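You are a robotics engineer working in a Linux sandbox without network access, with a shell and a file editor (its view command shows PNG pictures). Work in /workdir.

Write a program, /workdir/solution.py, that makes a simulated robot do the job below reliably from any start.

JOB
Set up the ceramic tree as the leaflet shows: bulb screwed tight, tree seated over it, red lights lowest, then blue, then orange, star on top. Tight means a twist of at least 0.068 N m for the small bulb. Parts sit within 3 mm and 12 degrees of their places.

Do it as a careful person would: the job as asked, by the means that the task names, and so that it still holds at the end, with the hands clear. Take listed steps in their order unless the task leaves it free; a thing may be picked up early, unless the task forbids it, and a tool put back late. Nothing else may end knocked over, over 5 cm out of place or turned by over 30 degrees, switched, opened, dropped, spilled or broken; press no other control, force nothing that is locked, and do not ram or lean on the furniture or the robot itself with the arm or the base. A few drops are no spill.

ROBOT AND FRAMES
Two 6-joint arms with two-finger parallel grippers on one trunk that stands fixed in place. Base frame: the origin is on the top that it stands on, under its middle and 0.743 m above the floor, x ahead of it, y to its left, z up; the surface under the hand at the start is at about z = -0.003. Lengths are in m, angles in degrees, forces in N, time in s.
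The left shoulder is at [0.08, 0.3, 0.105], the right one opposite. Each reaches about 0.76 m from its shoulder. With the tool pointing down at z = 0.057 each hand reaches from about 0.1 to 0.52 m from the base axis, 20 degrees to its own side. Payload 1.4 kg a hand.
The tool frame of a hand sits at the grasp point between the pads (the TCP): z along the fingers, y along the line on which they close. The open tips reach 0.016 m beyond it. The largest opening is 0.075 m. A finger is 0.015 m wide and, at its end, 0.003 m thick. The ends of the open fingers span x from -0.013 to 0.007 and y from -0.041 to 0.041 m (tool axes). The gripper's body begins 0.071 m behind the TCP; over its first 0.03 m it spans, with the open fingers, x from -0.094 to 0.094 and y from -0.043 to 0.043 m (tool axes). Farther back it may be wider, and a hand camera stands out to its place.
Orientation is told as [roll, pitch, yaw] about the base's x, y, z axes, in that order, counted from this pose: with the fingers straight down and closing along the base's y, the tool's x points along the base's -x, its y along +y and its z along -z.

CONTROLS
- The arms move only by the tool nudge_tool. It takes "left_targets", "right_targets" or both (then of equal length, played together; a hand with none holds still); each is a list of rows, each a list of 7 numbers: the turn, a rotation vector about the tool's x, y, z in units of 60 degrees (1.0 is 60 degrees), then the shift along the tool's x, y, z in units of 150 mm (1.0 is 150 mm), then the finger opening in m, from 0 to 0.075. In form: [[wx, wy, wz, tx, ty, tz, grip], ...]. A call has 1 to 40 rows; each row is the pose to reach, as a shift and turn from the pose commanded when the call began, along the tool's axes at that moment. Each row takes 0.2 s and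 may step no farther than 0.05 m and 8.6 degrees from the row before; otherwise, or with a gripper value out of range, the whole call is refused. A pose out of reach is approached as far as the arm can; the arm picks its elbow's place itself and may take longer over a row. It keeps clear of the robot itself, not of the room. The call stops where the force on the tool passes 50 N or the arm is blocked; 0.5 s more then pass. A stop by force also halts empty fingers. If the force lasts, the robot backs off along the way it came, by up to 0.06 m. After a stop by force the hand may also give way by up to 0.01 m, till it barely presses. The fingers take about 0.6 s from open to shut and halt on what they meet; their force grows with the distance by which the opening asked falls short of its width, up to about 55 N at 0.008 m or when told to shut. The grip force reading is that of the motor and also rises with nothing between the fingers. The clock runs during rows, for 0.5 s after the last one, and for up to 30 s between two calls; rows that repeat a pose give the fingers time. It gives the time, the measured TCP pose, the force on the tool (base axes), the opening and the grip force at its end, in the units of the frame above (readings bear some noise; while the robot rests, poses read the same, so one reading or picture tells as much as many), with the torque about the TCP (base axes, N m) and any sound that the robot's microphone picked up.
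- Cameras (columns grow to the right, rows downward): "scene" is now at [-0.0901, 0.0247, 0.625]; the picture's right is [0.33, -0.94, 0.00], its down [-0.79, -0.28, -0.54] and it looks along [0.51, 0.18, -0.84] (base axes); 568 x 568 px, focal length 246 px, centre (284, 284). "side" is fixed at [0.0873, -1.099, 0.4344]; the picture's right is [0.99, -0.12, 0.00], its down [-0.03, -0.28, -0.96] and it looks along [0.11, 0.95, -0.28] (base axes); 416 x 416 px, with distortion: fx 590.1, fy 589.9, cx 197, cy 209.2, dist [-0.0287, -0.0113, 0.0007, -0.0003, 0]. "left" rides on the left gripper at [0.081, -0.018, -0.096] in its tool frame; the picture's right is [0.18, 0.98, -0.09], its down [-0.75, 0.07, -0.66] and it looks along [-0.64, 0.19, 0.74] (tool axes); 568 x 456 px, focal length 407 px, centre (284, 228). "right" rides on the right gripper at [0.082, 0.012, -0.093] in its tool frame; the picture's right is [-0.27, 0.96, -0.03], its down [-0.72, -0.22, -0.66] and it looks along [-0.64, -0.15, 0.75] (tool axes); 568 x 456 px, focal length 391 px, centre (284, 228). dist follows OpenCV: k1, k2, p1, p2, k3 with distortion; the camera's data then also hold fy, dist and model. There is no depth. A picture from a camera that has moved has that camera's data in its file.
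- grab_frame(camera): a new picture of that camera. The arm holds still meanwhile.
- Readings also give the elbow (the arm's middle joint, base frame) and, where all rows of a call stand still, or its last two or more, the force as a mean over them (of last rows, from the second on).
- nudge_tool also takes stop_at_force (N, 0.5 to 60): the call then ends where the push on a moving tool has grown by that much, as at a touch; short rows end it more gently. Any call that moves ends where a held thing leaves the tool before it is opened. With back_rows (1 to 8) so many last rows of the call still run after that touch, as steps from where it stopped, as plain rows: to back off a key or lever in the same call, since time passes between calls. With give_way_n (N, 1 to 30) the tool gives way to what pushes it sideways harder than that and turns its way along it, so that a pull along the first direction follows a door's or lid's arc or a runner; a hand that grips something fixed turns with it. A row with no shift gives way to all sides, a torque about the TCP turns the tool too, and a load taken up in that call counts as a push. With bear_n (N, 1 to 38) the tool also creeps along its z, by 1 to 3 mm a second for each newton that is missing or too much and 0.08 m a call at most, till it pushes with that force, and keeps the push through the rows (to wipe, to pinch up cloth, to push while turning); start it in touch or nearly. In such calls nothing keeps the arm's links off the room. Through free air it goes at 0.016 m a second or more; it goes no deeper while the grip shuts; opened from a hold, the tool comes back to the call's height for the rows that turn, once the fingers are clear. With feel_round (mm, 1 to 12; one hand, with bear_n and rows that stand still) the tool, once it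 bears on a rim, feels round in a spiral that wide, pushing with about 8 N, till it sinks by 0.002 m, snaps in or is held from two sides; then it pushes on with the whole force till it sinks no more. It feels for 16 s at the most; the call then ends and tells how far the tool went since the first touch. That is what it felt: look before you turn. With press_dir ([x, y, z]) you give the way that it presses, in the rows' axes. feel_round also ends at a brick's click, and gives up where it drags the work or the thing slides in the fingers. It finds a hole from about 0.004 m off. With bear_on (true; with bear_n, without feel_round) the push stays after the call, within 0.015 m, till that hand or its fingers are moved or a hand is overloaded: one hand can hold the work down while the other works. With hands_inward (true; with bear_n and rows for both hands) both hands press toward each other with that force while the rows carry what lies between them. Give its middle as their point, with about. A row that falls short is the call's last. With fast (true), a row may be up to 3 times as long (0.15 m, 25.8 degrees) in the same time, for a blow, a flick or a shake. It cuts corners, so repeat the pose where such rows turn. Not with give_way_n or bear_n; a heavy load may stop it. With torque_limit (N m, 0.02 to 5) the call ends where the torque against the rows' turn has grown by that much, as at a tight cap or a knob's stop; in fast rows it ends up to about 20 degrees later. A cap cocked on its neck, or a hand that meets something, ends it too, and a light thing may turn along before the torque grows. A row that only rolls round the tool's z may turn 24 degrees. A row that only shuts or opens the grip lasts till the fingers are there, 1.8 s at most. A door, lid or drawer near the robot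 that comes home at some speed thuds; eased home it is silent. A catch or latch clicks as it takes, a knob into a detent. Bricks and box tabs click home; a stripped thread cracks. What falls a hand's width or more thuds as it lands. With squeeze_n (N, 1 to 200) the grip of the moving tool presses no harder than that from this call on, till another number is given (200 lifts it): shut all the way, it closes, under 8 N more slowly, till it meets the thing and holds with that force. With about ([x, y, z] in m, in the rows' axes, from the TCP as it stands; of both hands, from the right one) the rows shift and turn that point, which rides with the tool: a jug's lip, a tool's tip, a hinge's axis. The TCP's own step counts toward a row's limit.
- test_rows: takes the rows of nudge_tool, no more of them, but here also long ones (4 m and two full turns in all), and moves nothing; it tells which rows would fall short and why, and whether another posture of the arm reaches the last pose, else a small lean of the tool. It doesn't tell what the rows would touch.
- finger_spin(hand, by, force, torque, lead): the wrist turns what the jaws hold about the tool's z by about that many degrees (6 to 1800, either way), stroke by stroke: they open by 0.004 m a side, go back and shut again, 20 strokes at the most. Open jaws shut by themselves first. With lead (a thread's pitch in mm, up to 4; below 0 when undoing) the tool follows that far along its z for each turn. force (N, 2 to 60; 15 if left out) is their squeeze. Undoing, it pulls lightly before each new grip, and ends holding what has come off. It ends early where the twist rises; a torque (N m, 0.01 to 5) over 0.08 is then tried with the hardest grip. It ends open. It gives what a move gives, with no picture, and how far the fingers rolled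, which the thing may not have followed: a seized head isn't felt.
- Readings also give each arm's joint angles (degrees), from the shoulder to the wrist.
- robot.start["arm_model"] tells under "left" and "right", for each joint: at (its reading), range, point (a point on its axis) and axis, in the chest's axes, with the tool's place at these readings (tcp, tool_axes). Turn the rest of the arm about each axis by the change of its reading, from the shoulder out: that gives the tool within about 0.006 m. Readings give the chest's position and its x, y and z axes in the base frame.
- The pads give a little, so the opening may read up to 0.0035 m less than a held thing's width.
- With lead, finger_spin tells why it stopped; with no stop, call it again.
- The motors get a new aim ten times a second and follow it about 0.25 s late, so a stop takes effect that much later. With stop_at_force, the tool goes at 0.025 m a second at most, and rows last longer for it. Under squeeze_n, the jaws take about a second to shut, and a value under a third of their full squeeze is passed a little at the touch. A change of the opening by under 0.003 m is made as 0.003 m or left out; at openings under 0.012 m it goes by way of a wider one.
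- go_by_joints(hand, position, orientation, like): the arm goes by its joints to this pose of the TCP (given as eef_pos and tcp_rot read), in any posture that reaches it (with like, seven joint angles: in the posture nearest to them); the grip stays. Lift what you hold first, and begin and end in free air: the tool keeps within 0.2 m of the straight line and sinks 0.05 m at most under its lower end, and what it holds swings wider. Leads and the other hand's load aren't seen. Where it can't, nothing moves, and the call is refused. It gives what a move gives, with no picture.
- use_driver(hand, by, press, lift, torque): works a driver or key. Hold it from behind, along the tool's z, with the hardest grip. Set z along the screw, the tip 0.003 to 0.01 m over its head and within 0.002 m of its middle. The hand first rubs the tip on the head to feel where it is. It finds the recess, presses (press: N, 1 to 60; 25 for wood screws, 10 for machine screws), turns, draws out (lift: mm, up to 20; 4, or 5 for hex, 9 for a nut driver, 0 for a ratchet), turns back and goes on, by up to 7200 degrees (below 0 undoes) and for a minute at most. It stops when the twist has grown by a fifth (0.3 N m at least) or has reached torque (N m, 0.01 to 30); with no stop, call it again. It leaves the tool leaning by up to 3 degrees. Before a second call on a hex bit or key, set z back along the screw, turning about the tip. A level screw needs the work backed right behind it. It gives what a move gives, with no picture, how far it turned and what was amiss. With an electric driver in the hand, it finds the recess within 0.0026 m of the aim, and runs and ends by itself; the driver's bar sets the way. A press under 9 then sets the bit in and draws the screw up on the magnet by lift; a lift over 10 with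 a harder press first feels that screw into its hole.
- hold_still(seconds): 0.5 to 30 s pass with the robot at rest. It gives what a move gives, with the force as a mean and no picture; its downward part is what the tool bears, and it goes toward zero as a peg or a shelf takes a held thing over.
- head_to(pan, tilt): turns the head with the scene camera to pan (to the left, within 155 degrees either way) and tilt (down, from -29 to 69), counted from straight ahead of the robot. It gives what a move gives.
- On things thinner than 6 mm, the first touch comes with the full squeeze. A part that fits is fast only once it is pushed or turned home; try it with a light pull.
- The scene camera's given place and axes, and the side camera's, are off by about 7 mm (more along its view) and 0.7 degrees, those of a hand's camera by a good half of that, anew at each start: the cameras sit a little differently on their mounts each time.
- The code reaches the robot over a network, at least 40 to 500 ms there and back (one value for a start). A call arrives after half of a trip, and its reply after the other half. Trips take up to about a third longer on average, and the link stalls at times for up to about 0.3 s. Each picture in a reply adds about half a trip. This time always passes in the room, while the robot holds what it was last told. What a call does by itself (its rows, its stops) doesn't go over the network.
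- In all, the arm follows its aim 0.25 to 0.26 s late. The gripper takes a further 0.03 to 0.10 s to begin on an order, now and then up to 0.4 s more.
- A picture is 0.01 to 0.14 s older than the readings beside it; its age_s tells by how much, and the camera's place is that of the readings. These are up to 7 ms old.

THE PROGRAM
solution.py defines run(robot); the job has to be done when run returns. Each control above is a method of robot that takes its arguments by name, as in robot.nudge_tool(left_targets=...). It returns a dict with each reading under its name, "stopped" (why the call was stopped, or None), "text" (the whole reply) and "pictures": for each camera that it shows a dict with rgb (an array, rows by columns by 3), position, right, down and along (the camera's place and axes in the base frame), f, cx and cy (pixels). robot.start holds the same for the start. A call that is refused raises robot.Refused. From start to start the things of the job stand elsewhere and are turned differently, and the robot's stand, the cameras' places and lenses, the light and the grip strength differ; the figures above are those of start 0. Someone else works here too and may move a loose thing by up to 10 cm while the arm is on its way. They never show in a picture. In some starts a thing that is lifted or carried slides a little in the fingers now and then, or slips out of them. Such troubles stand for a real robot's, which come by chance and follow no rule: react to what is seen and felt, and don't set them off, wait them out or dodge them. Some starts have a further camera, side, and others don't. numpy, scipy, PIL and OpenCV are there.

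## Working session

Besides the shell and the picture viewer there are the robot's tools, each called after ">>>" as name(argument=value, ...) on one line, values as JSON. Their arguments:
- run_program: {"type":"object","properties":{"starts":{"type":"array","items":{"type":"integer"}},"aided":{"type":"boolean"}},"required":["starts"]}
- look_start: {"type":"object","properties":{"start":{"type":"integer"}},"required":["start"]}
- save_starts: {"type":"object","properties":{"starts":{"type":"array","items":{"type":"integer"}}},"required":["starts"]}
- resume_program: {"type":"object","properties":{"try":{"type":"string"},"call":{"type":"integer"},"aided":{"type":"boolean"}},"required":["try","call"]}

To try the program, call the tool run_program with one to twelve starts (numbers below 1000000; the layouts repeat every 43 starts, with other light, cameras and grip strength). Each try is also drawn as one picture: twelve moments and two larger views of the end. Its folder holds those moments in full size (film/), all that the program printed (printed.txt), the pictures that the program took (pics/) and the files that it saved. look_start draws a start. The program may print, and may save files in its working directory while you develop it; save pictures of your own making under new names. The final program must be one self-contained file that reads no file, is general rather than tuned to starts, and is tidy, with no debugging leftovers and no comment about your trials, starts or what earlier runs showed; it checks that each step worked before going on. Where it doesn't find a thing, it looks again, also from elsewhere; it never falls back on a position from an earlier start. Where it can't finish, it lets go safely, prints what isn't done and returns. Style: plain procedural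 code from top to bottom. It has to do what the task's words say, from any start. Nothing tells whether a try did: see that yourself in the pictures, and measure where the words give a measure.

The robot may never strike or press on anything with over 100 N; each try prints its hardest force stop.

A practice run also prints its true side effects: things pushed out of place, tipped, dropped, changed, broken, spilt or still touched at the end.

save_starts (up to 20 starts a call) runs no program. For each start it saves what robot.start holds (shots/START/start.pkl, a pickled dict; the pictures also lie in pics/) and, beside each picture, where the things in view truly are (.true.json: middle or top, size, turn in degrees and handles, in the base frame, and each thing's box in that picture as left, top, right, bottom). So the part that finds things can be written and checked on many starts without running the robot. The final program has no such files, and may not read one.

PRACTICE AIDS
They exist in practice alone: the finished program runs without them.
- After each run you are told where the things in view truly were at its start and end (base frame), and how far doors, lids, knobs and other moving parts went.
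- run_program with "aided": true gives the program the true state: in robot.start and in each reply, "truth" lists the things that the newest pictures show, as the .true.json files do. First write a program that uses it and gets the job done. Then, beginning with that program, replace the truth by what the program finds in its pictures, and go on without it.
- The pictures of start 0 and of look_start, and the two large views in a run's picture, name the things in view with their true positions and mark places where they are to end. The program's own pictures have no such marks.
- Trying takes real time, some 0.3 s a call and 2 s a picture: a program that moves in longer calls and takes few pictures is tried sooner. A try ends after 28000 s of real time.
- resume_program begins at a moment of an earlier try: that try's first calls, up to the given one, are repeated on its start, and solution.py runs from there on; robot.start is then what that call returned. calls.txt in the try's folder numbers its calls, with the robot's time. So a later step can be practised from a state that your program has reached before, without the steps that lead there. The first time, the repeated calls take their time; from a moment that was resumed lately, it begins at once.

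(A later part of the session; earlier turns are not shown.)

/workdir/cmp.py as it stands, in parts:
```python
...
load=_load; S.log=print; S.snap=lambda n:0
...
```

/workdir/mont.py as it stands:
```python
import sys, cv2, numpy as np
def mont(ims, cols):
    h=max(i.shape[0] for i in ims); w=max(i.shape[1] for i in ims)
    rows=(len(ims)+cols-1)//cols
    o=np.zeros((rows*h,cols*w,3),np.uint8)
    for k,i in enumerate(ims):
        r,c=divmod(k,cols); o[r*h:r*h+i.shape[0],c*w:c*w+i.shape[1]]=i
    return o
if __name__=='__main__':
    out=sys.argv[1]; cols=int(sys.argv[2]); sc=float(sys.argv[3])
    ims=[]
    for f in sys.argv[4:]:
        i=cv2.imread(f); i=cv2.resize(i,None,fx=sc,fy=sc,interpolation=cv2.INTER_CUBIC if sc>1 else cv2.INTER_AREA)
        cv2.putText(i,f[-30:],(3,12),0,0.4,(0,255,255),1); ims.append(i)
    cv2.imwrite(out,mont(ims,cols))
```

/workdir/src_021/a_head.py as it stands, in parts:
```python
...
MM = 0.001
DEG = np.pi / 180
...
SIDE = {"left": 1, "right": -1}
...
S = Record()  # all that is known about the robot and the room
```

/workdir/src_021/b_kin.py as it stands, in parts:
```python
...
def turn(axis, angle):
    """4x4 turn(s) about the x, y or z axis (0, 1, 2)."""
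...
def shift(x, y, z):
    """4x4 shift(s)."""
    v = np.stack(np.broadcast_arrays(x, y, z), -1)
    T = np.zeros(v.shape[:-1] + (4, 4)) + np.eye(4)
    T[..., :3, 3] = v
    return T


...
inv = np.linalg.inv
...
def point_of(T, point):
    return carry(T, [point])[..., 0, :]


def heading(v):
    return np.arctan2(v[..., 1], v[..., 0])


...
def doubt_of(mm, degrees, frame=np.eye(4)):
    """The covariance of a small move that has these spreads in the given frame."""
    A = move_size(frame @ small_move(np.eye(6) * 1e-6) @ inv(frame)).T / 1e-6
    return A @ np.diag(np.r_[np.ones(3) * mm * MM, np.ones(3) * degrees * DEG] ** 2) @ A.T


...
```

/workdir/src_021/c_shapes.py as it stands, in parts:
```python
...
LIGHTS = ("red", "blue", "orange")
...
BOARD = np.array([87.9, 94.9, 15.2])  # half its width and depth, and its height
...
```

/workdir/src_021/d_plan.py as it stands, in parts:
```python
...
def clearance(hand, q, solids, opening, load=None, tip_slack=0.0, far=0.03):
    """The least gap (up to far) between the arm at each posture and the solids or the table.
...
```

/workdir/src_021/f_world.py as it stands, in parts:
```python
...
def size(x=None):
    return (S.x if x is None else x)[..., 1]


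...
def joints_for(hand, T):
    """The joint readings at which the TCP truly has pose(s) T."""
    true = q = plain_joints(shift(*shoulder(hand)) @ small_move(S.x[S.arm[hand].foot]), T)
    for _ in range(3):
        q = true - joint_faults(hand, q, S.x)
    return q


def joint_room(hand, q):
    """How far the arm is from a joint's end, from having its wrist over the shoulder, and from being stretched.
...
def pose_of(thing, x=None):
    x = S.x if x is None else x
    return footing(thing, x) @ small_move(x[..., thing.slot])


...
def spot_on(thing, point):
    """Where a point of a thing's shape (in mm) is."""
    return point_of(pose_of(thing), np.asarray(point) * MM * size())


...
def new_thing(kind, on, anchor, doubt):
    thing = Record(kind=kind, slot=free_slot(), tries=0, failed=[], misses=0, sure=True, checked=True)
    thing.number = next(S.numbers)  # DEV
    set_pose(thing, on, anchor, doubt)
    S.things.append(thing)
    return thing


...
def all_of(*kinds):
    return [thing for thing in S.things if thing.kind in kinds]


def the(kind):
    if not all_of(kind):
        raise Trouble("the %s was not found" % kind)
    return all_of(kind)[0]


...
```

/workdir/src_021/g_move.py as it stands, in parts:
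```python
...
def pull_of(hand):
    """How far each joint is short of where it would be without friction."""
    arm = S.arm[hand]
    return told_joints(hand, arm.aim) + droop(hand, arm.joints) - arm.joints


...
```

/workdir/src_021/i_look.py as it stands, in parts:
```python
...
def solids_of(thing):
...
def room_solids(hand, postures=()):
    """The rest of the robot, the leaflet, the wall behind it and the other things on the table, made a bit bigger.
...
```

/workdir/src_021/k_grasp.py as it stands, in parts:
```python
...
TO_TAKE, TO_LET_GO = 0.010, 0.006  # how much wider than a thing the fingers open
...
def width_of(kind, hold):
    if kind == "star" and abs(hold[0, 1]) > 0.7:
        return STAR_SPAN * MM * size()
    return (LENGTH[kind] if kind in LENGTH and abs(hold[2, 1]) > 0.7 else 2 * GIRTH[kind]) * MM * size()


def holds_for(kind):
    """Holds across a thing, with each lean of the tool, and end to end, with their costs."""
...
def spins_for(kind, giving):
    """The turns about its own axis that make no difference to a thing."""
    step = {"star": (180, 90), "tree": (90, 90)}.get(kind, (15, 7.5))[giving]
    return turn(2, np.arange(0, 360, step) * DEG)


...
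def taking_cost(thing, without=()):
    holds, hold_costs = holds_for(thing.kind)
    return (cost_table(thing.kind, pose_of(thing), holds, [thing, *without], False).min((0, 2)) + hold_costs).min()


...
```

View /workdir/view/a.png

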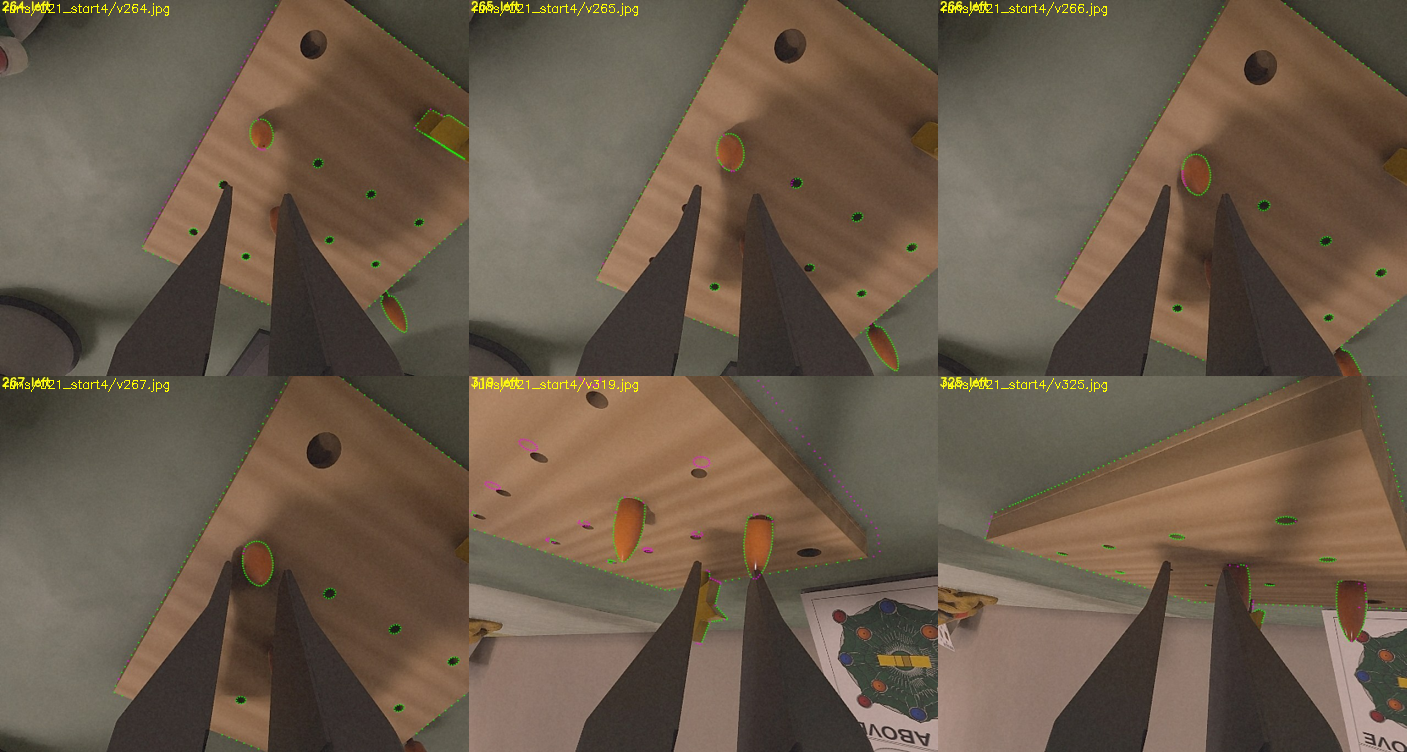

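```bash
cd /workdir && export OMP_NUM_THREADS=1 OPENBLAS_NUM_THREADS=1; cat > t13.py <<'EOF'
from rp import *
for f in sorted(glob.glob('runs/021_start4/snap*'))[6:24]:
    load(f); print(f[-8:-4],*[(h,(pull_of(h)/DEG).round(1).tolist()) for h in SIDE], S.arm['left'].usual_lag[:,0])
EOF
python t13.py; grep -v -E 'SNAP|stroke|      ' runs/021_start23/log.txt | sed -n '/put blue/,$p' | grep -v -E 'bring|width' | cut -c1-130 | sed -n 10,75p
```

```text
0395 ('left', [0.4, 0.9, -1.2, 1.0, -0.8, 0.7]) ('right', [-0.1, 0.4, 0.6, -0.5, -1.2, -0.8]) [1.05 1.24]
0438 ('left', [0.5, 0.1, 0.5, -0.9, -0.3, -0.6]) ('right', [-0.4, 1.0, -0.7, 0.5, 0.5, -0.6]) [1.05 1.36]
0471 ('left', [0.5, 1.0, -1.1, 0.7, 0.2, 0.8]) ('right', [0.3, 0.2, 0.4, -1.1, 1.0, -0.3]) [1.05 1.4 ]
0502 ('left', [1.1, 0.2, 0.3, -0.7, 1.2, 0.8]) ('right', [0.2, -1.3, -1.1, 0.4, 0.5, 0.5]) [1.05 1.52]
0552 ('left', [0.1, 0.5, -1.0, 0.7, -0.0, 0.2]) ('right', [0.5, 0.3, 0.8, -0.8, 1.1, -0.4]) [1.06 1.29]
0571 ('left', [0.2, -0.2, -0.6, -1.1, -0.8, -0.5]) ('right', [0.1, 0.1, -0.1, 0.0, -0.0, -0.2]) [1.06 1.18]
0621 ('left', [0.2, -0.2, -0.6, -1.2, -0.8, -0.5]) ('right', [-0.3, -0.7, -1.3, 0.8, 0.1, -0.3]) [1.06 1.18]
0662 ('left', [0.8, -0.2, 0.0, -2.3, -0.6, 0.2]) ('right', [-0.3, -1.1, -0.9, 0.9, -0.3, -0.5]) [0.77 1.33]
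0708 ('left', [0.7, 0.6, -2.5, 1.9, 0.4, -0.6]) ('right', [-0.2, -0.9, -1.4, 1.6, -0.2, -0.6]) [0.65 1.33]
0748 ('left', [1.1, 0.9, -1.2, -0.1, 0.7, 0.5]) ('right', [-0.5, -1.0, -1.2, 1.2, -0.9, -0.6]) [0.55 1.46]
0773 ('left', [2.2, 0.3, -1.8, 0.8, -1.8, 1.1]) ('right', [-0.6, -0.1, -0.9, 1.0, 0.2, 0.4]) [0.47 1.81]
0798 ('left', [1.9, 0.6, -0.2, -0.1, -2.3, 1.1]) ('right', [-0.6, -0.2, -0.8, -1.0, 0.3, 0.5]) [0.34 2.01]
0813 ('left', [2.2, 1.4, 0.1, -0.4, -0.8, 2.3]) ('right', [-0.6, -0.2, -0.7, -1.0, 0.3, 0.5]) [0.29 2.1 ]
0879 ('left', [0.7, 0.6, -1.9, 1.0, 0.5, -0.7]) ('right', [0.1, 1.0, -0.7, 0.7, -0.3, -0.3]) [0.18 1.87]
0897 ('left', [2.0, 0.8, -2.5, 1.1, -1.4, 1.0]) ('right', [-0.6, -0.1, 0.5, -0.9, 0.3, 0.4]) [0.15 2.05]
0918 ('left', [2.0, 0.9, -3.0, 1.2, -2.4, 0.8]) ('right', [-0.6, -0.1, 0.5, -0.9, 0.3, 0.4]) [0.13 2.12]
0939 ('left', [2.0, 4.8, 1.3, 4.7, 0.1, 1.9]) ('right', [-0.5, -0.1, 0.5, -0.9, 0.3, 0.4]) [0.11 2.15]
0963 ('left', [2.3, -1.0, -0.1, 0.4, -1.1, 2.3]) ('right', [-0.5, -0.1, 0.5, -0.9, 0.3, 0.4]) [0.09 2.18]
698 1096s p231 move blue 12 left ('blue', 0) cost 1.69 lean -10
710 1112s p235 take blue 12 miss [-0.5,1.0,0.1,0.3,0.1,0.0]
732 1141s p243 put blue [-0.1,-0.1,0.0,-1.1,-0.5,-0.4]
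732 1141s p243 move orange 38 left ('orange', 1) cost 0.849 lean -30
742 1161s p247 take orange 38 miss [1.0,-0.6,0.8,0.4,0.4,0.2]
773 1201s p263 put orange [-0.0,-0.3,-0.1,0.0,-0.4,-0.3]
779 1216s p265 check_on blue 35 2 2
779 1216s p265 move orange 37 right ('orange', 2) cost 0.885 lean -30
788 1232s p269 take orange 37 miss [0.0,0.2,0.8,0.3,-1.2,0.0]
819 1273s p285 put orange [-0.2,0.1,-0.2,0.0,0.6,-0.1]
819 1273s p285 move orange 57 right ('orange', 3) cost 1.72 lean -40
833 1297s p289 take orange 57 miss [-0.1,-0.6,-0.8,-1.1,0.3,-0.3]
866 1340s p305 put orange [-0.3,0.0,-0.1,-0.5,-0.3,-0.2]
866 1340s p305 move orange 34 left ('orange', 0) cost 3.12 lean -50
882 1368s p309 take orange 34 miss [-0.7,-0.7,0.1,0.3,0.8,0.6]
918 1415s p327 put orange [-0.1,-0.4,-0.1,0.2,0.1,-0.1]
918 1415s p327 move star 3 right ('star', 0) cost 0.211 lean -50
931 1437s p331 take star 3 miss [-0.7,-0.6,-0.7,0.6,-1.0,-0.3]
970 1483s p351 put star [-1.5,10.9,4.5,-14.3,-4.5,8.3]
977 1500s p353 check_on blue 9 2 2
987 1526s p356 check_on star 3 0 3
987 1526s p356 lost star 3
1006 1580s p360 !! nudge_tool None left joints allow a turn about the tool's z of: [80.0, 0.0]|heard: thud, thud, thud, thud
1026 1627s p370 found star 86 0 [True, True, None] [408.6,158.4,1.5] tilt 90
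1026 1627s p370 lost star 86
1026 1627s p370 TROUBLE no way was found to take the star to its place
1032 1647s p372 found star 87 0 [True, True] [436.6,124.0,1.4] tilt 90
1032 1647s p372 lost star 87
1032 1647s p372 TROUBLE no way was found to take the star to its place
1040 1670s p375 check_on orange 37 0 3
1040 1670s p375 lost orange 37
1050 1699s p378 check_on orange 38 0 3
1050 1699s p378 lost orange 38
1061 1726s p381 check_on orange 57 0 3
1061 1726s p381 lost orange 57
1068 1744s p384 found red 98 10.4 [True, None, True] [423.3,87.2,2.2] tilt 90
1071 1760s p385 found star 105 0 [True, True, None, None] [409.6,158.0,1.5] tilt 90
1363 2584s p478 found orange 304 15.1 [True, None, True, None] [-59.7,161.8,2.0] tilt 89
1381 2640s p482 move orange 304 left None cost 4.68 lean -110
1395 2674s p486 take orange 304 miss [0.6,-0.6,0.0,-0.9,0.5,-0.2]
1413 2708s p493 put orange [-0.1,1.5,0.1,1.1,0.0,-0.0]
1413 2708s p493 move orange 304 left ('orange', 1) cost 1.16 lean -70
1426 2723s p497 take orange 304 miss [0.5,0.9,-2.3,1.2,-1.0,0.3]
1456 2761s p513 put orange [-0.2,-0.3,-0.3,0.3,0.5,0.1]
1474 2808s p519 found orange 332 28.7 [True, None, False, True, None, None] [191.2,-27.2,-4.6] tilt 70
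1474 2808s p519 move orange 332 right ('orange', 2) cost 66.3 lean -90
1479 2844s p520 TROUBLE the orange is not seen where it was
1488 2865s p523 check_on orange 332 0 3
1488 2865s p523 lost orange 332
1615 3212s p565 check_on blue 36 2 2
1615 3212s p565 move orange 98 right ('orange', 2) cost 101 lean 80
1631 3247s p569 take orange 98 miss [-1.6,-0.0,-1.4,0.7,0.8,0.4]
1658 3289s p577 put orange [0.0,-0.1,0.8,-1.3,-0.2,0.1]
1673 3327s p583 found orange 417 27.1 [True, None, True, False, None, None] [193.0,-177.9,2.1] tilt 90
1673 3327s p583 move orange 417 left None cost 10.5 lean -180
1676 3345s p584 TROUBLE the orange is not seen where it was
1686 3367s p587 check_on orange 417 0 3
1686 3367s p587 lost orange 417
1734 3494s p603 found orange 451 24.2 [True, True, None, None] [174.0,-138.3,-7.5] tilt 66
1734 3494s p603 lost orange 451
1734 3494s p603 TROUBLE no way was found to take the orange to its place
1980 4189s p683   0 base [349.7,137.2,17.2] tilt 0 yaw -17
1980 4189s p683   1 tree [349.4,137.8,114.3] tilt 0 yaw -18
1980 4189s p683   2 board [268.1,-97.9,4.0] tilt 0 yaw -100
1980 4189s p683   4 red [409.9,168.9,50.9] tilt 0 yaw 10
1980 4189s p683   5 red [318.2,198.5,50.8] tilt 0 yaw 21
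```

```bash
cd /workdir && sed -n '/move star 3/,/found star 86/p' runs/021_start23/log.txt | cut -c1-160; python mont.py view/a.png 4 0.45 runs/021_start23/v{336,337,344,345,348,349,350,351,354,355,356,360}.jpg
```

```text
918 1415s p327 move star 3 right ('star', 0) cost 0.211 lean -50
931 1437s p331 take star 3 miss [-0.7,-0.6,-0.7,0.6,-1.0,-0.3]
932 1439s p331   width 11.4 11.2 force 16.5
947 1460s p339   bring star 15 [0.1,0.1,0.5] slip [-0.1,0.3,-0.0,0.0,-0.3,1.3] [-0.3,0.1,0.4] 
952 1464s p341   bring star 8 [-1.0,-2.2,-6.0] slip [-0.1,0.3,0.0,0.1,-0.4,1.3] [-0.1,0.0,-0.9] 
957 1469s p343   bring star 8 [0.7,0.1,4.6] slip [-0.1,0.3,-0.0,0.1,-0.5,1.1] [2.0,1.2,1.3] 
960 1472s p345   bring star 8 [0.1,0.3,-0.9] slip [0.0,0.3,-0.0,0.2,-0.6,1.1] [-1.4,-1.2,-1.3] 
963 1474s p347   bring star 1.5 [0.2,-0.3,-0.0] slip [0.1,0.3,-0.0,0.2,-0.8,1.0] [1.4,1.8,2.7] 
970 1483s p351 put star [-1.5,10.9,4.5,-14.3,-4.5,8.3]
970 1483s p351 SNAP next
977 1500s p353 check_on blue 9 2 2
977 1500s p353 SNAP next
987 1526s p356 check_on star 3 0 3
987 1526s p356 lost star 3
987 1526s p356 SNAP next
1006 1580s p360 !! nudge_tool None left joints allow a turn about the tool's z of: [80.0, 0.0]|heard: thud, thud, thud, thud
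1026 1627s p370 found star 86 0 [True, True, None] [408.6,158.4,1.5] tilt 90
```

View /workdir/view/a.png

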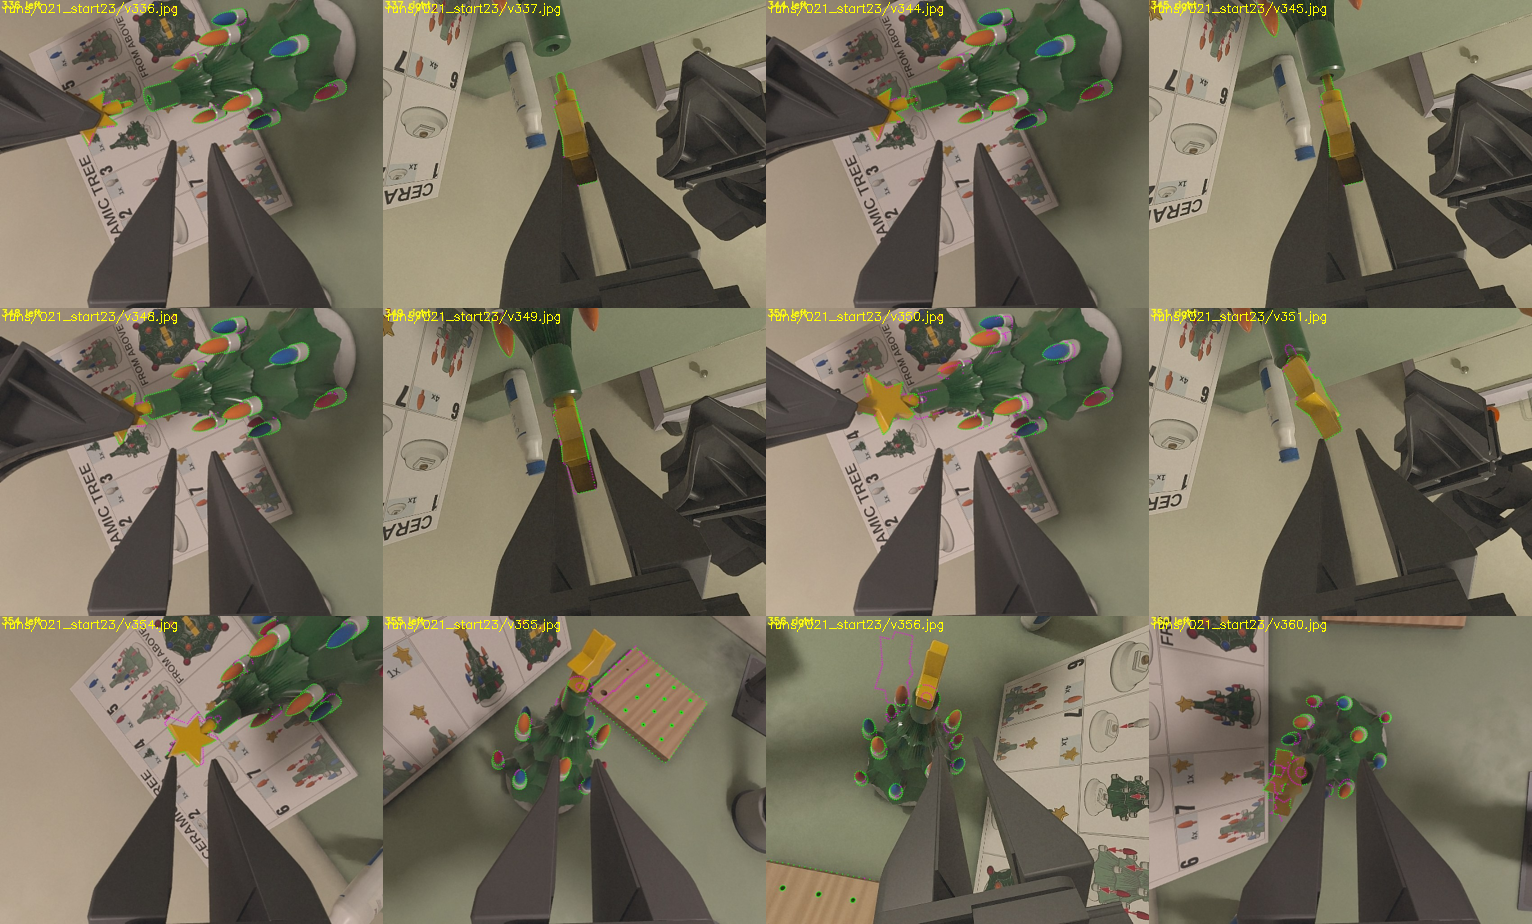

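```bash
cd /workdir && grep -v -E 'SNAP|stroke|      ' runs/021_start21/log.txt | grep -B4 -A5 -E 'bulb has moved|tree is not seen' | cut -c1-130; grep -v -E 'SNAP|stroke|      |width|take' runs/021_start21/log.txt | sed -n '/move orange/,$p' | sed 's/slip \(\[[^]]*\]\)/s\1/' | grep -E -B2 -A1 'does not' | cut -c1-120 | head -44
```

```text
71 162s p29 found orange 24 29.6 [True, True, None] [189.5,139.3,-10.3] tilt 0
71 162s p29 found orange 25 28.7 [True, None, True] [273.0,160.8,-10.2] tilt 0
76 183s p31 found bulb 46 0 [True, None, True, True, False] [385.6,126.2,-0.0] tilt 88
76 183s p31 move bulb 46 left None cost 26.9 lean -180
80 197s p32 TROUBLE the bulb has moved
86 209s p34 check_on bulb 46 2 2
86 209s p34 move bulb 46 left None cost 10.7 lean -180
100 231s p38 take bulb 46 miss [-0.7,0.3,-0.7,0.2,1.4,0.1]
101 233s p38   width 52.1 52.3 force 11.4
111 249s p42   bring bulb 8 [0.5,-1.3,-0.7] slip [-0.0,0.3,-1.0,0.2,0.8,-0.5] [0.1,0.0,1.2] 
--
712 1252s p193 take blue 8 miss [0.1,-0.7,0.6,-0.2,-1.1,-0.3]
713 1255s p193   width 11.5 12.2 force 21.9
724 1272s p197   bring blue 15 [0.2,-0.7,0.7] slip [0.3,0.2,0.1,0.2,-0.0,0.9] [0.1,-1.4,0.6] 
726 1275s p198   bring blue 8 [0.5,-0.4,0.4] slip [0.2,0.2,0.2,0.2,-0.0,0.9] [1.9,-1.0,0.9] 
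728 1277s p199 TROUBLE the tree is not seen where it was
730 1283s p199 put aside blue [296.0,-88.0,23.0] 0.851
740 1306s p201 check_on blue 8 2 2
740 1306s p201 move blue 9 left ('blue', 0) cost 0.589 lean 0
750 1326s p205 take blue 9 miss [0.4,-0.4,0.8,0.3,-0.7,0.7]
751 1328s p205   width 11.5 12.2 force 21.6
1070 1874s p331   bring orange 1.5 [-0.1,-0.4,-7.2] s[0.6,5.5,-1.7,3.9,-0.7,0.8] [-0.5,-2.0,2.4] 
1074 1879s p332   bring orange 1.5 [-0.4,-0.8,-7.3] s[0.6,5.4,-1.7,3.8,-0.6,0.7] [-1.2,-2.4,1.3] 
1074 1879s p332 TROUBLE the orange does not go into its place
1076 1886s p332 move orange 13 right ('orange', 2) cost 0.459 lean -85
--
1100 1917s p339   bring orange 1.5 [-0.4,-0.9,-7.5] s[0.7,5.3,-1.5,4.6,-0.6,1.8] [0.2,0.1,1.7] 
1104 1922s p340   bring orange 1.5 [-0.6,-1.1,-7.5] s[0.7,5.4,-1.5,4.6,-0.6,1.9] [0.6,-2.7,2.0] 
1104 1922s p340 TROUBLE the orange does not go into its place
1106 1929s p340 move orange 13 right ('orange', 2) cost 0.541 lean -85
--
1126 1954s p346   bring orange 1.5 [-0.2,-0.1,-7.4] s[0.7,5.7,-1.6,4.9,-0.7,2.5] [-0.3,-2.1,1.5] 
1130 1958s p347   bring orange 1.5 [-0.4,-0.1,-7.4] s[0.7,5.7,-1.6,4.9,-0.8,2.7] [-0.8,-2.9,2.1] 
1130 1958s p347 TROUBLE the orange does not go into its place
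1132 1965s p347 put aside orange [170.0,-52.0,14.3] 0.886
--
1183 2054s p361   bring orange 1.5 [-0.4,-0.0,-8.5] s[-0.1,0.4,-0.1,0.9,0.1,1.7] [-1.2,-2.6,1.2] 
1187 2059s p362   bring orange 1.5 [-0.5,-1.3,-8.5] s[-0.1,0.3,-0.1,0.8,0.1,1.8] [-0.3,-2.7,1.1] 
1187 2059s p362 TROUBLE the orange does not go into its place
1189 2066s p362 move orange 13 right ('orange', 2) cost 0.484 lean -81
--
1205 2086s p367   bring orange 1.5 [-0.7,-0.3,-8.3] s[-0.1,1.4,-0.3,1.9,0.2,2.2] [-1.2,-2.7,2.1] 
1209 2091s p368   bring orange 1.5 [-0.6,-0.4,-8.3] s[-0.1,1.4,-0.3,1.9,0.2,2.2] [0.1,-2.7,1.8] 
1209 2091s p368 TROUBLE the orange does not go into its place
1211 2098s p368 move orange 13 right ('orange', 2) cost 0.41 lean -82
--
1227 2118s p373   bring orange 1.5 [-0.7,-0.4,-8.0] s[0.0,2.4,-0.4,2.9,0.1,2.1] [-0.4,-2.5,1.9] 
1231 2122s p374   bring orange 1.5 [-0.3,-0.6,-8.0] s[0.0,2.4,-0.5,2.8,0.1,2.0] [-0.7,-3.2,1.3] 
1231 2122s p374 TROUBLE the orange does not go into its place
1233 2130s p374 put aside orange [152.0,-52.0,14.3] 0.0702
--
1286 2211s p389   bring orange 1.5 [-0.4,0.0,-8.4] s[0.8,0.6,-0.1,0.5,-0.4,0.2] [-1.3,-1.4,1.2] 
1290 2216s p390   bring orange 1.5 [-0.3,-0.0,-8.4] s[0.9,0.7,-0.1,0.6,-0.4,0.2] [-0.2,-2.4,1.6] 
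1290 2216s p390 TROUBLE the orange does not go into its place
1292 2223s p390 move orange 13 right ('orange', 2) cost 0.325 lean -82
--
1306 2240s p395   bring orange 1.5 [-0.4,-1.3,-8.1] s[1.3,1.8,-0.4,1.7,-0.9,-0.4] [-0.4,-1.4,2.7] 
1310 2245s p396   bring orange 1.5 [-0.4,-1.1,-8.0] s[1.4,1.9,-0.5,1.8,-0.9,-0.6] [-0.7,-2.6,2.5] 
1310 2245s p396 TROUBLE the orange does not go into its place
1312 2251s p396 move orange 13 right ('orange', 2) cost 0.416 lean -83
--
1330 2275s p402   bring orange 1.5 [0.0,-0.6,-8.0] s[1.5,2.3,-0.5,2.6,-1.0,0.5] [-0.4,-3.8,0.8] 
1334 2280s p403   bring orange 1.5 [0.1,-0.6,-8.0] s[1.5,2.3,-0.5,2.6,-1.0,0.6] [-0.2,-4.3,2.6] 
1334 2280s p403 TROUBLE the orange does not go into its place
1336 2286s p403 put aside orange [152.0,-52.0,14.3] 0.154
```

```bash
cd /workdir && sed -n '/^11[4-8][0-9] /p' runs/021_start21/log.txt | cut -c1-130 | head -14; grep -c "no watch" runs/02[01]*/log.txt; python mont.py view/a.png 3 0.6 runs/021_start21/v{198,199,337,359,361,410}.jpg
```

```text
1141 1984s p349 check_on orange 13 2 2
1147 2001s p351 check_on orange 11 2 2
1147 2001s p351 SNAP next
1147 2001s p351 move orange 13 right ('orange', 2) cost 1.22 lean -80
1162 2024s p355 take orange 13 miss [1.0,1.0,-0.3,1.0,-0.3,-0.4]
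1163 2026s p355   width 11.5 12.2 force 20.2
1168 2037s p356 no watch no place to look from
1175 2044s p359   bring orange 15 [-0.7,-0.6,0.3] slip [-0.1,0.4,-0.1,0.9,0.1,1.7] [-0.1,-2.8,-0.4] 
1179 2049s p360   bring orange 8 [0.0,-0.0,-2.0] slip [-0.1,0.4,-0.1,0.9,0.1,1.7] [-0.4,-2.1,0.2] 
1183 2054s p361   bring orange 1.5 [-0.4,-0.0,-8.5] slip [-0.1,0.4,-0.1,0.9,0.1,1.7] [-1.2,-2.6,1.2] 
1187 2059s p362   bring orange 1.5 [-0.5,-1.3,-8.5] slip [-0.1,0.3,-0.1,0.8,0.1,1.8] [-0.3,-2.7,1.1] 
1187 2059s p362 TROUBLE the orange does not go into its place
1187 2059s p362 SNAP next
1189 2066s p362 move orange 13 right ('orange', 2) cost 0.484 lean -81
runs/020_start1/log.txt:0
runs/020_start12/log.txt:0
runs/020_start24/log.txt:0
runs/020_start28/log.txt:4
runs/020_start46/log.txt:0
runs/020_start9/log.txt:2
runs/021_start1/log.txt:0
runs/021_start13/log.txt:0
runs/021_start15/log.txt:0
runs/021_start2/log.txt:0
runs/021_start21/log.txt:15
runs/021_start23/log.txt:0
runs/021_start4/log.txt:0
runs/021_start5/log.txt:0
runs/021_start7/log.txt:0
runs/021_start8/log.txt:2
```

View /workdir/view/a.png

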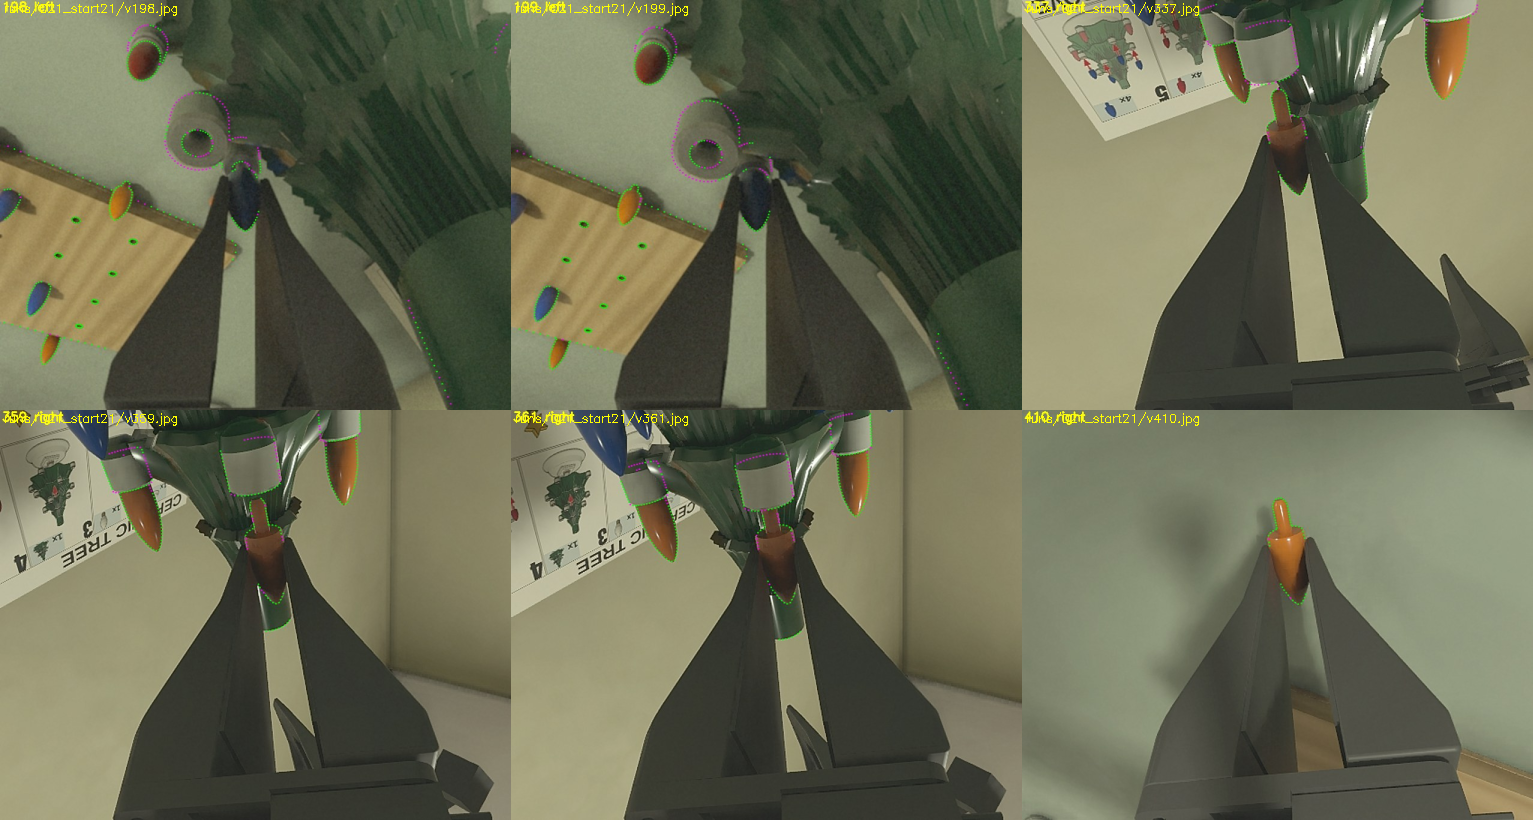

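```bash
cd /workdir && export OMP_NUM_THREADS=1 OPENBLAS_NUM_THREADS=1; cat > t13.py <<'EOF'
from rp import *
import lib
load('runs/021_start7/snap_0431.pkl')
print(S.bottles, S.leaflet[:3,3], heading(S.leaflet[:,0])/DEG)
T=shift(.381,-.043,.0061)@turn(2,np.arctan2(.018,.005))@turn(1,np.pi/2)
t=new_thing('red',None,T,doubt_of(1,1))
print('in board',point_of(inv(pose_of(the('board'))),pose_of(t)[:3,3])/MM/size(),point_of(inv(pose_of(the('board'))),spot_on(t,(0,0,38)))/MM/size(),BOARD)
print('as is',taking_cost(t)); B=S.bottles; S.bottles=[]; print('no bottle',taking_cost(t)); L=S.leaflet; S.leaflet=None; print('no leaflet either',taking_cost(t)); print('no star, tree',taking_cost(t,all_of('star','tree',*LIGHTS)))
S.bottles=B; S.leaflet=L; print('no board',taking_cost(t,[the('board')]))
a=t.anchor
n=pose_of(the('board'))[:3,1]
for d in (3,6,10,15,20): t.anchor=shift(*n*d*MM)@a; print(d,taking_cost(t))
for d in (20,40,60): t.anchor=shift(*a[:3,2]*d*MM)@a; print('along',d,taking_cost(t))
t.anchor=a
holds,hc=holds_for('red'); tools=(pose_of(t)@spins_for('red',False)@holds[:,None])[-6:]; op=width_of('red',holds[-1])+TO_TAKE
for h in SIDE:
    q=joints_for(h,shift(0,0,np.array([0,.5,1])*.022)[:,None]@tools.reshape(-1,4,4)); ok=np.flatnonzero(joint_room(h,q).min(0)>1*DEG)
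    for k in ok[:14]:
        gt={x.kind+str(x.number):clearance(h,q[0,k],solids_of(x),op,tip_slack=.007)[0]/MM for x in S.things if x is not t}; g0=clearance(h,q[0,k],[],op,tip_slack=.007)[0]/MM
        print(h,divmod(int(k),24),'table %.1f room %.1f'%(g0,clearance(h,q[0,k],room_solids(h),op,tip_slack=.007)[0]/MM),{n:round(float(g),1) for n,g in gt.items() if g<min(g0-.01,5)},(q[0,k]/DEG).round())
EOF
python t13.py; sed -n 1,40p src/c_shapes.py
```

```text
[array([ 0.48, -0.09, -0.  ]), array([ 0.6 , -0.11, -0.  ])] [ 0.53  0.24 -0.  ] -20.853733904531435
in board [-30.48 105.19   5.97] [-68.47 106.13   5.95] [87.9 94.9 15.2]
as is inf
no bottle 5.039274607170789
no leaflet either 4.341420740603337
no star, tree 4.341420740603337
no board 0.6923970156436385
3 47.575973669854974
6 22.54133032047564
10 4.132137092508499
15 22.773805448778933
20 40.04301648194959
along 20 53.784369950095886
along 40 19.984770707307845
along 60 18.844831628685576
left (0, 1) table -87.7 room -87.7 {} [-58.  27. 138. -54. -39. -12.]
left (0, 2) table -47.9 room -47.9 {} [-54.  21. 127. -21. -31. -21.]
left (0, 3) table -6.5 room -6.5 {'board2': -21.7, 'blue9': -25.1} [-51.  22. 113.   6. -22. -25.]
left (0, 4) table -1.3 room -7.8 {'board2': -2.7, 'blue9': -1.6} [-47.  29.  95.  30. -13. -27.]
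left (0, 5) table -0.4 room -47.5 {} [-44.  41.  73.  53.  -5. -26.]
left (2, 1) table -84.5 room -84.5 {} [-58.  26. 137. -53. -39. -12.]
left (2, 2) table -44.8 room -44.8 {} [-54.  20. 127. -20. -31. -21.]
left (2, 3) table -3.7 room -3.7 {'board2': -18.9, 'blue9': -24.1} [-51.  22. 112.   7. -22. -25.]
left (2, 4) table 8.1 room -9.9 {'board2': 0.1, 'blue9': 1.4, 'star27': 4.8} [-47.  30.  94.  31. -13. -27.]
left (2, 5) table 8.4 room -50.2 {'board2': 2.9} [-44.  42.  72.  54.  -5. -26.]
left (4, 1) table -88.1 room -88.1 {} [-58.  27. 138. -54. -39. -12.]
left (4, 2) table -47.8 room -47.8 {} [-55.  20. 128. -21. -31. -21.]
left (4, 3) table -5.8 room -5.8 {'board2': -21.0, 'blue9': -26.5} [-51.  22. 113.   6. -22. -25.]
left (4, 4) table -0.1 room -5.9 {'board2': -3.1, 'blue9': -1.6} [-47.  29.  95.  30. -13. -27.]
right (0, 0) table -119.8 room -119.8 {} [ 66.  44. 131. -84.  82.   4.]
right (0, 1) table -84.9 room -84.9 {} [ 63.  28. 123.  -9.  72.  52.]
right (0, 2) table -45.9 room -45.9 {} [ 58.  24. 115.  13.  57.  61.]
right (0, 3) table -5.3 room -5.3 {'board2': -20.6, 'blue8': -15.5} [ 53.  24. 106.  27.  42.  61.]
right (0, 4) table -1.3 room -7.8 {'board2': -2.7} [47. 27. 97. 39. 27. 60.]
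right (0, 5) table -0.4 room -33.1 {} [41. 34. 85. 52. 13. 56.]
right (0, 6) table 7.8 room -54.6 {'board2': 2.2} [36. 43. 70. 65.  1. 52.]
right (0, 7) table 7.4 room -72.0 {'board2': 2.1} [ 32.  56.  51.  82. -10.  47.]
right (1, 14) table -51.9 room -51.9 {} [  65.   36.  118.    9.   59. -107.]
right (1, 15) table -24.0 room -24.0 {'board2': -28.1} [  62.   30.  114.   23.   44. -107.]
right (1, 16) table 4.5 room -1.5 {'board2': -10.7, 'blue10': -13.2, 'star27': -0.9} [  58.   27.  108.   34.   29. -109.]
right (1, 17) table 7.4 room -40.2 {'board2': -6.6, 'blue10': -3.4, 'star27': -1.6} [  52.   27.  100.   45.   14. -113.]
right (2, 0) table -116.8 room -116.8 {} [ 66.  44. 131. -83.  82.   4.]
right (2, 1) table -81.7 room -81.7 {} [ 63.  27. 123.  -9.  72.  52.]

# ---------------------------------------------------------------- shapes
# Each thing is a set of convex parts, in mm from its foot. The set's true size is measured as one factor.

def lathe(profile, at=(0, 0, 0), count=32):
    a = np.arange(count) * 2 * np.pi / count
    return np.concatenate([np.c_[r * np.cos(a), r * np.sin(a), np.full(count, z)] for r, z in profile]) + at


def oblong(half_x, half_y, z, count=1):
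    t, one = np.linspace(-1, 1, count, endpoint=False), np.ones(count)
    return np.c_[half_x * np.r_[t, one, -t, -one], half_y * np.r_[-one, t, one, -t], np.full(4 * count, z)]


def part(corners, colour, weight=1.0, reverse=0.0, solid=True):
    """weight: how much its edges count; reverse: how much they count with any other kind of contrast."""
    corners = np.asarray(corners, float) * MM
    middle = (corners.min(0) + corners.max(0)) / 2
    planes = np.unique(ConvexHull(corners).equations.round(7), axis=0) if solid else None
    return Record(corners=corners, colour=colour, weight=weight, reverse=reverse, planes=planes,
                           middle=middle, radius=length(corners - middle).max())


def round_about(radius, z, first):
    return [(radius * np.cos(a), radius * np.sin(a), z) for a in (first + 90 * np.arange(4)) * DEG]


LIGHTS = ("red", "blue", "orange")
ORDER = ("bulb", "tree") + LIGHTS + ("star",)
CUPS = {"red": round_about(71.3, 19.7, 45), "blue": round_about(57.4, 64.7, 0), "orange": round_about(42.3, 109.9, 45)}
BRANCHES = [(0, 50, 66, 33), (45, 94, 53, 22), (90, 136, 38, 14), (134, 163, 24, 10)]  # two heights, two radii
BOARD = np.array([87.9, 94.9, 15.2])  # half its width and depth, and its height
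HOLES = [((i - 1.5) * 41.9, (j - 1.5) * 41.9, BOARD[2]) for i in range(4) for j in range(3)]
STAR_HOLE, BULB_HOLE = (21, 73, BOARD[2]), (-63, 73, BOARD[2])
STEM = [(1.1, 0), (1.95, 0.9), (2.35, 2.2), (2.35, 11.3)]
HEAD = [(5.7, 11.3), (6.2, 17), (6.2, 22), (5.7, 27), (4.5, 32), (2.85, 36), (1.2, 38.8)]
THREAD = [(1.6, 0), (5.95, 4.2), (5.95, 14.6)]
GLASS = [(6, 14.6), (10.9, 28), (11.1, 33), (10.1, 39), (8.45, 45), (5.95, 50), (3.85, 53.3)]
MIDDLE = {"tree": 90, "base": 20, "board": 8, "star": 38.5, "bulb": 32, **dict.fromkeys(LIGHTS, 22)}
GIRTH = {"tree": 10.4, "star": 5.8, "bulb": 11.1, **dict.fromkeys(LIGHTS, 6.2)}  # half its width where it is held
```

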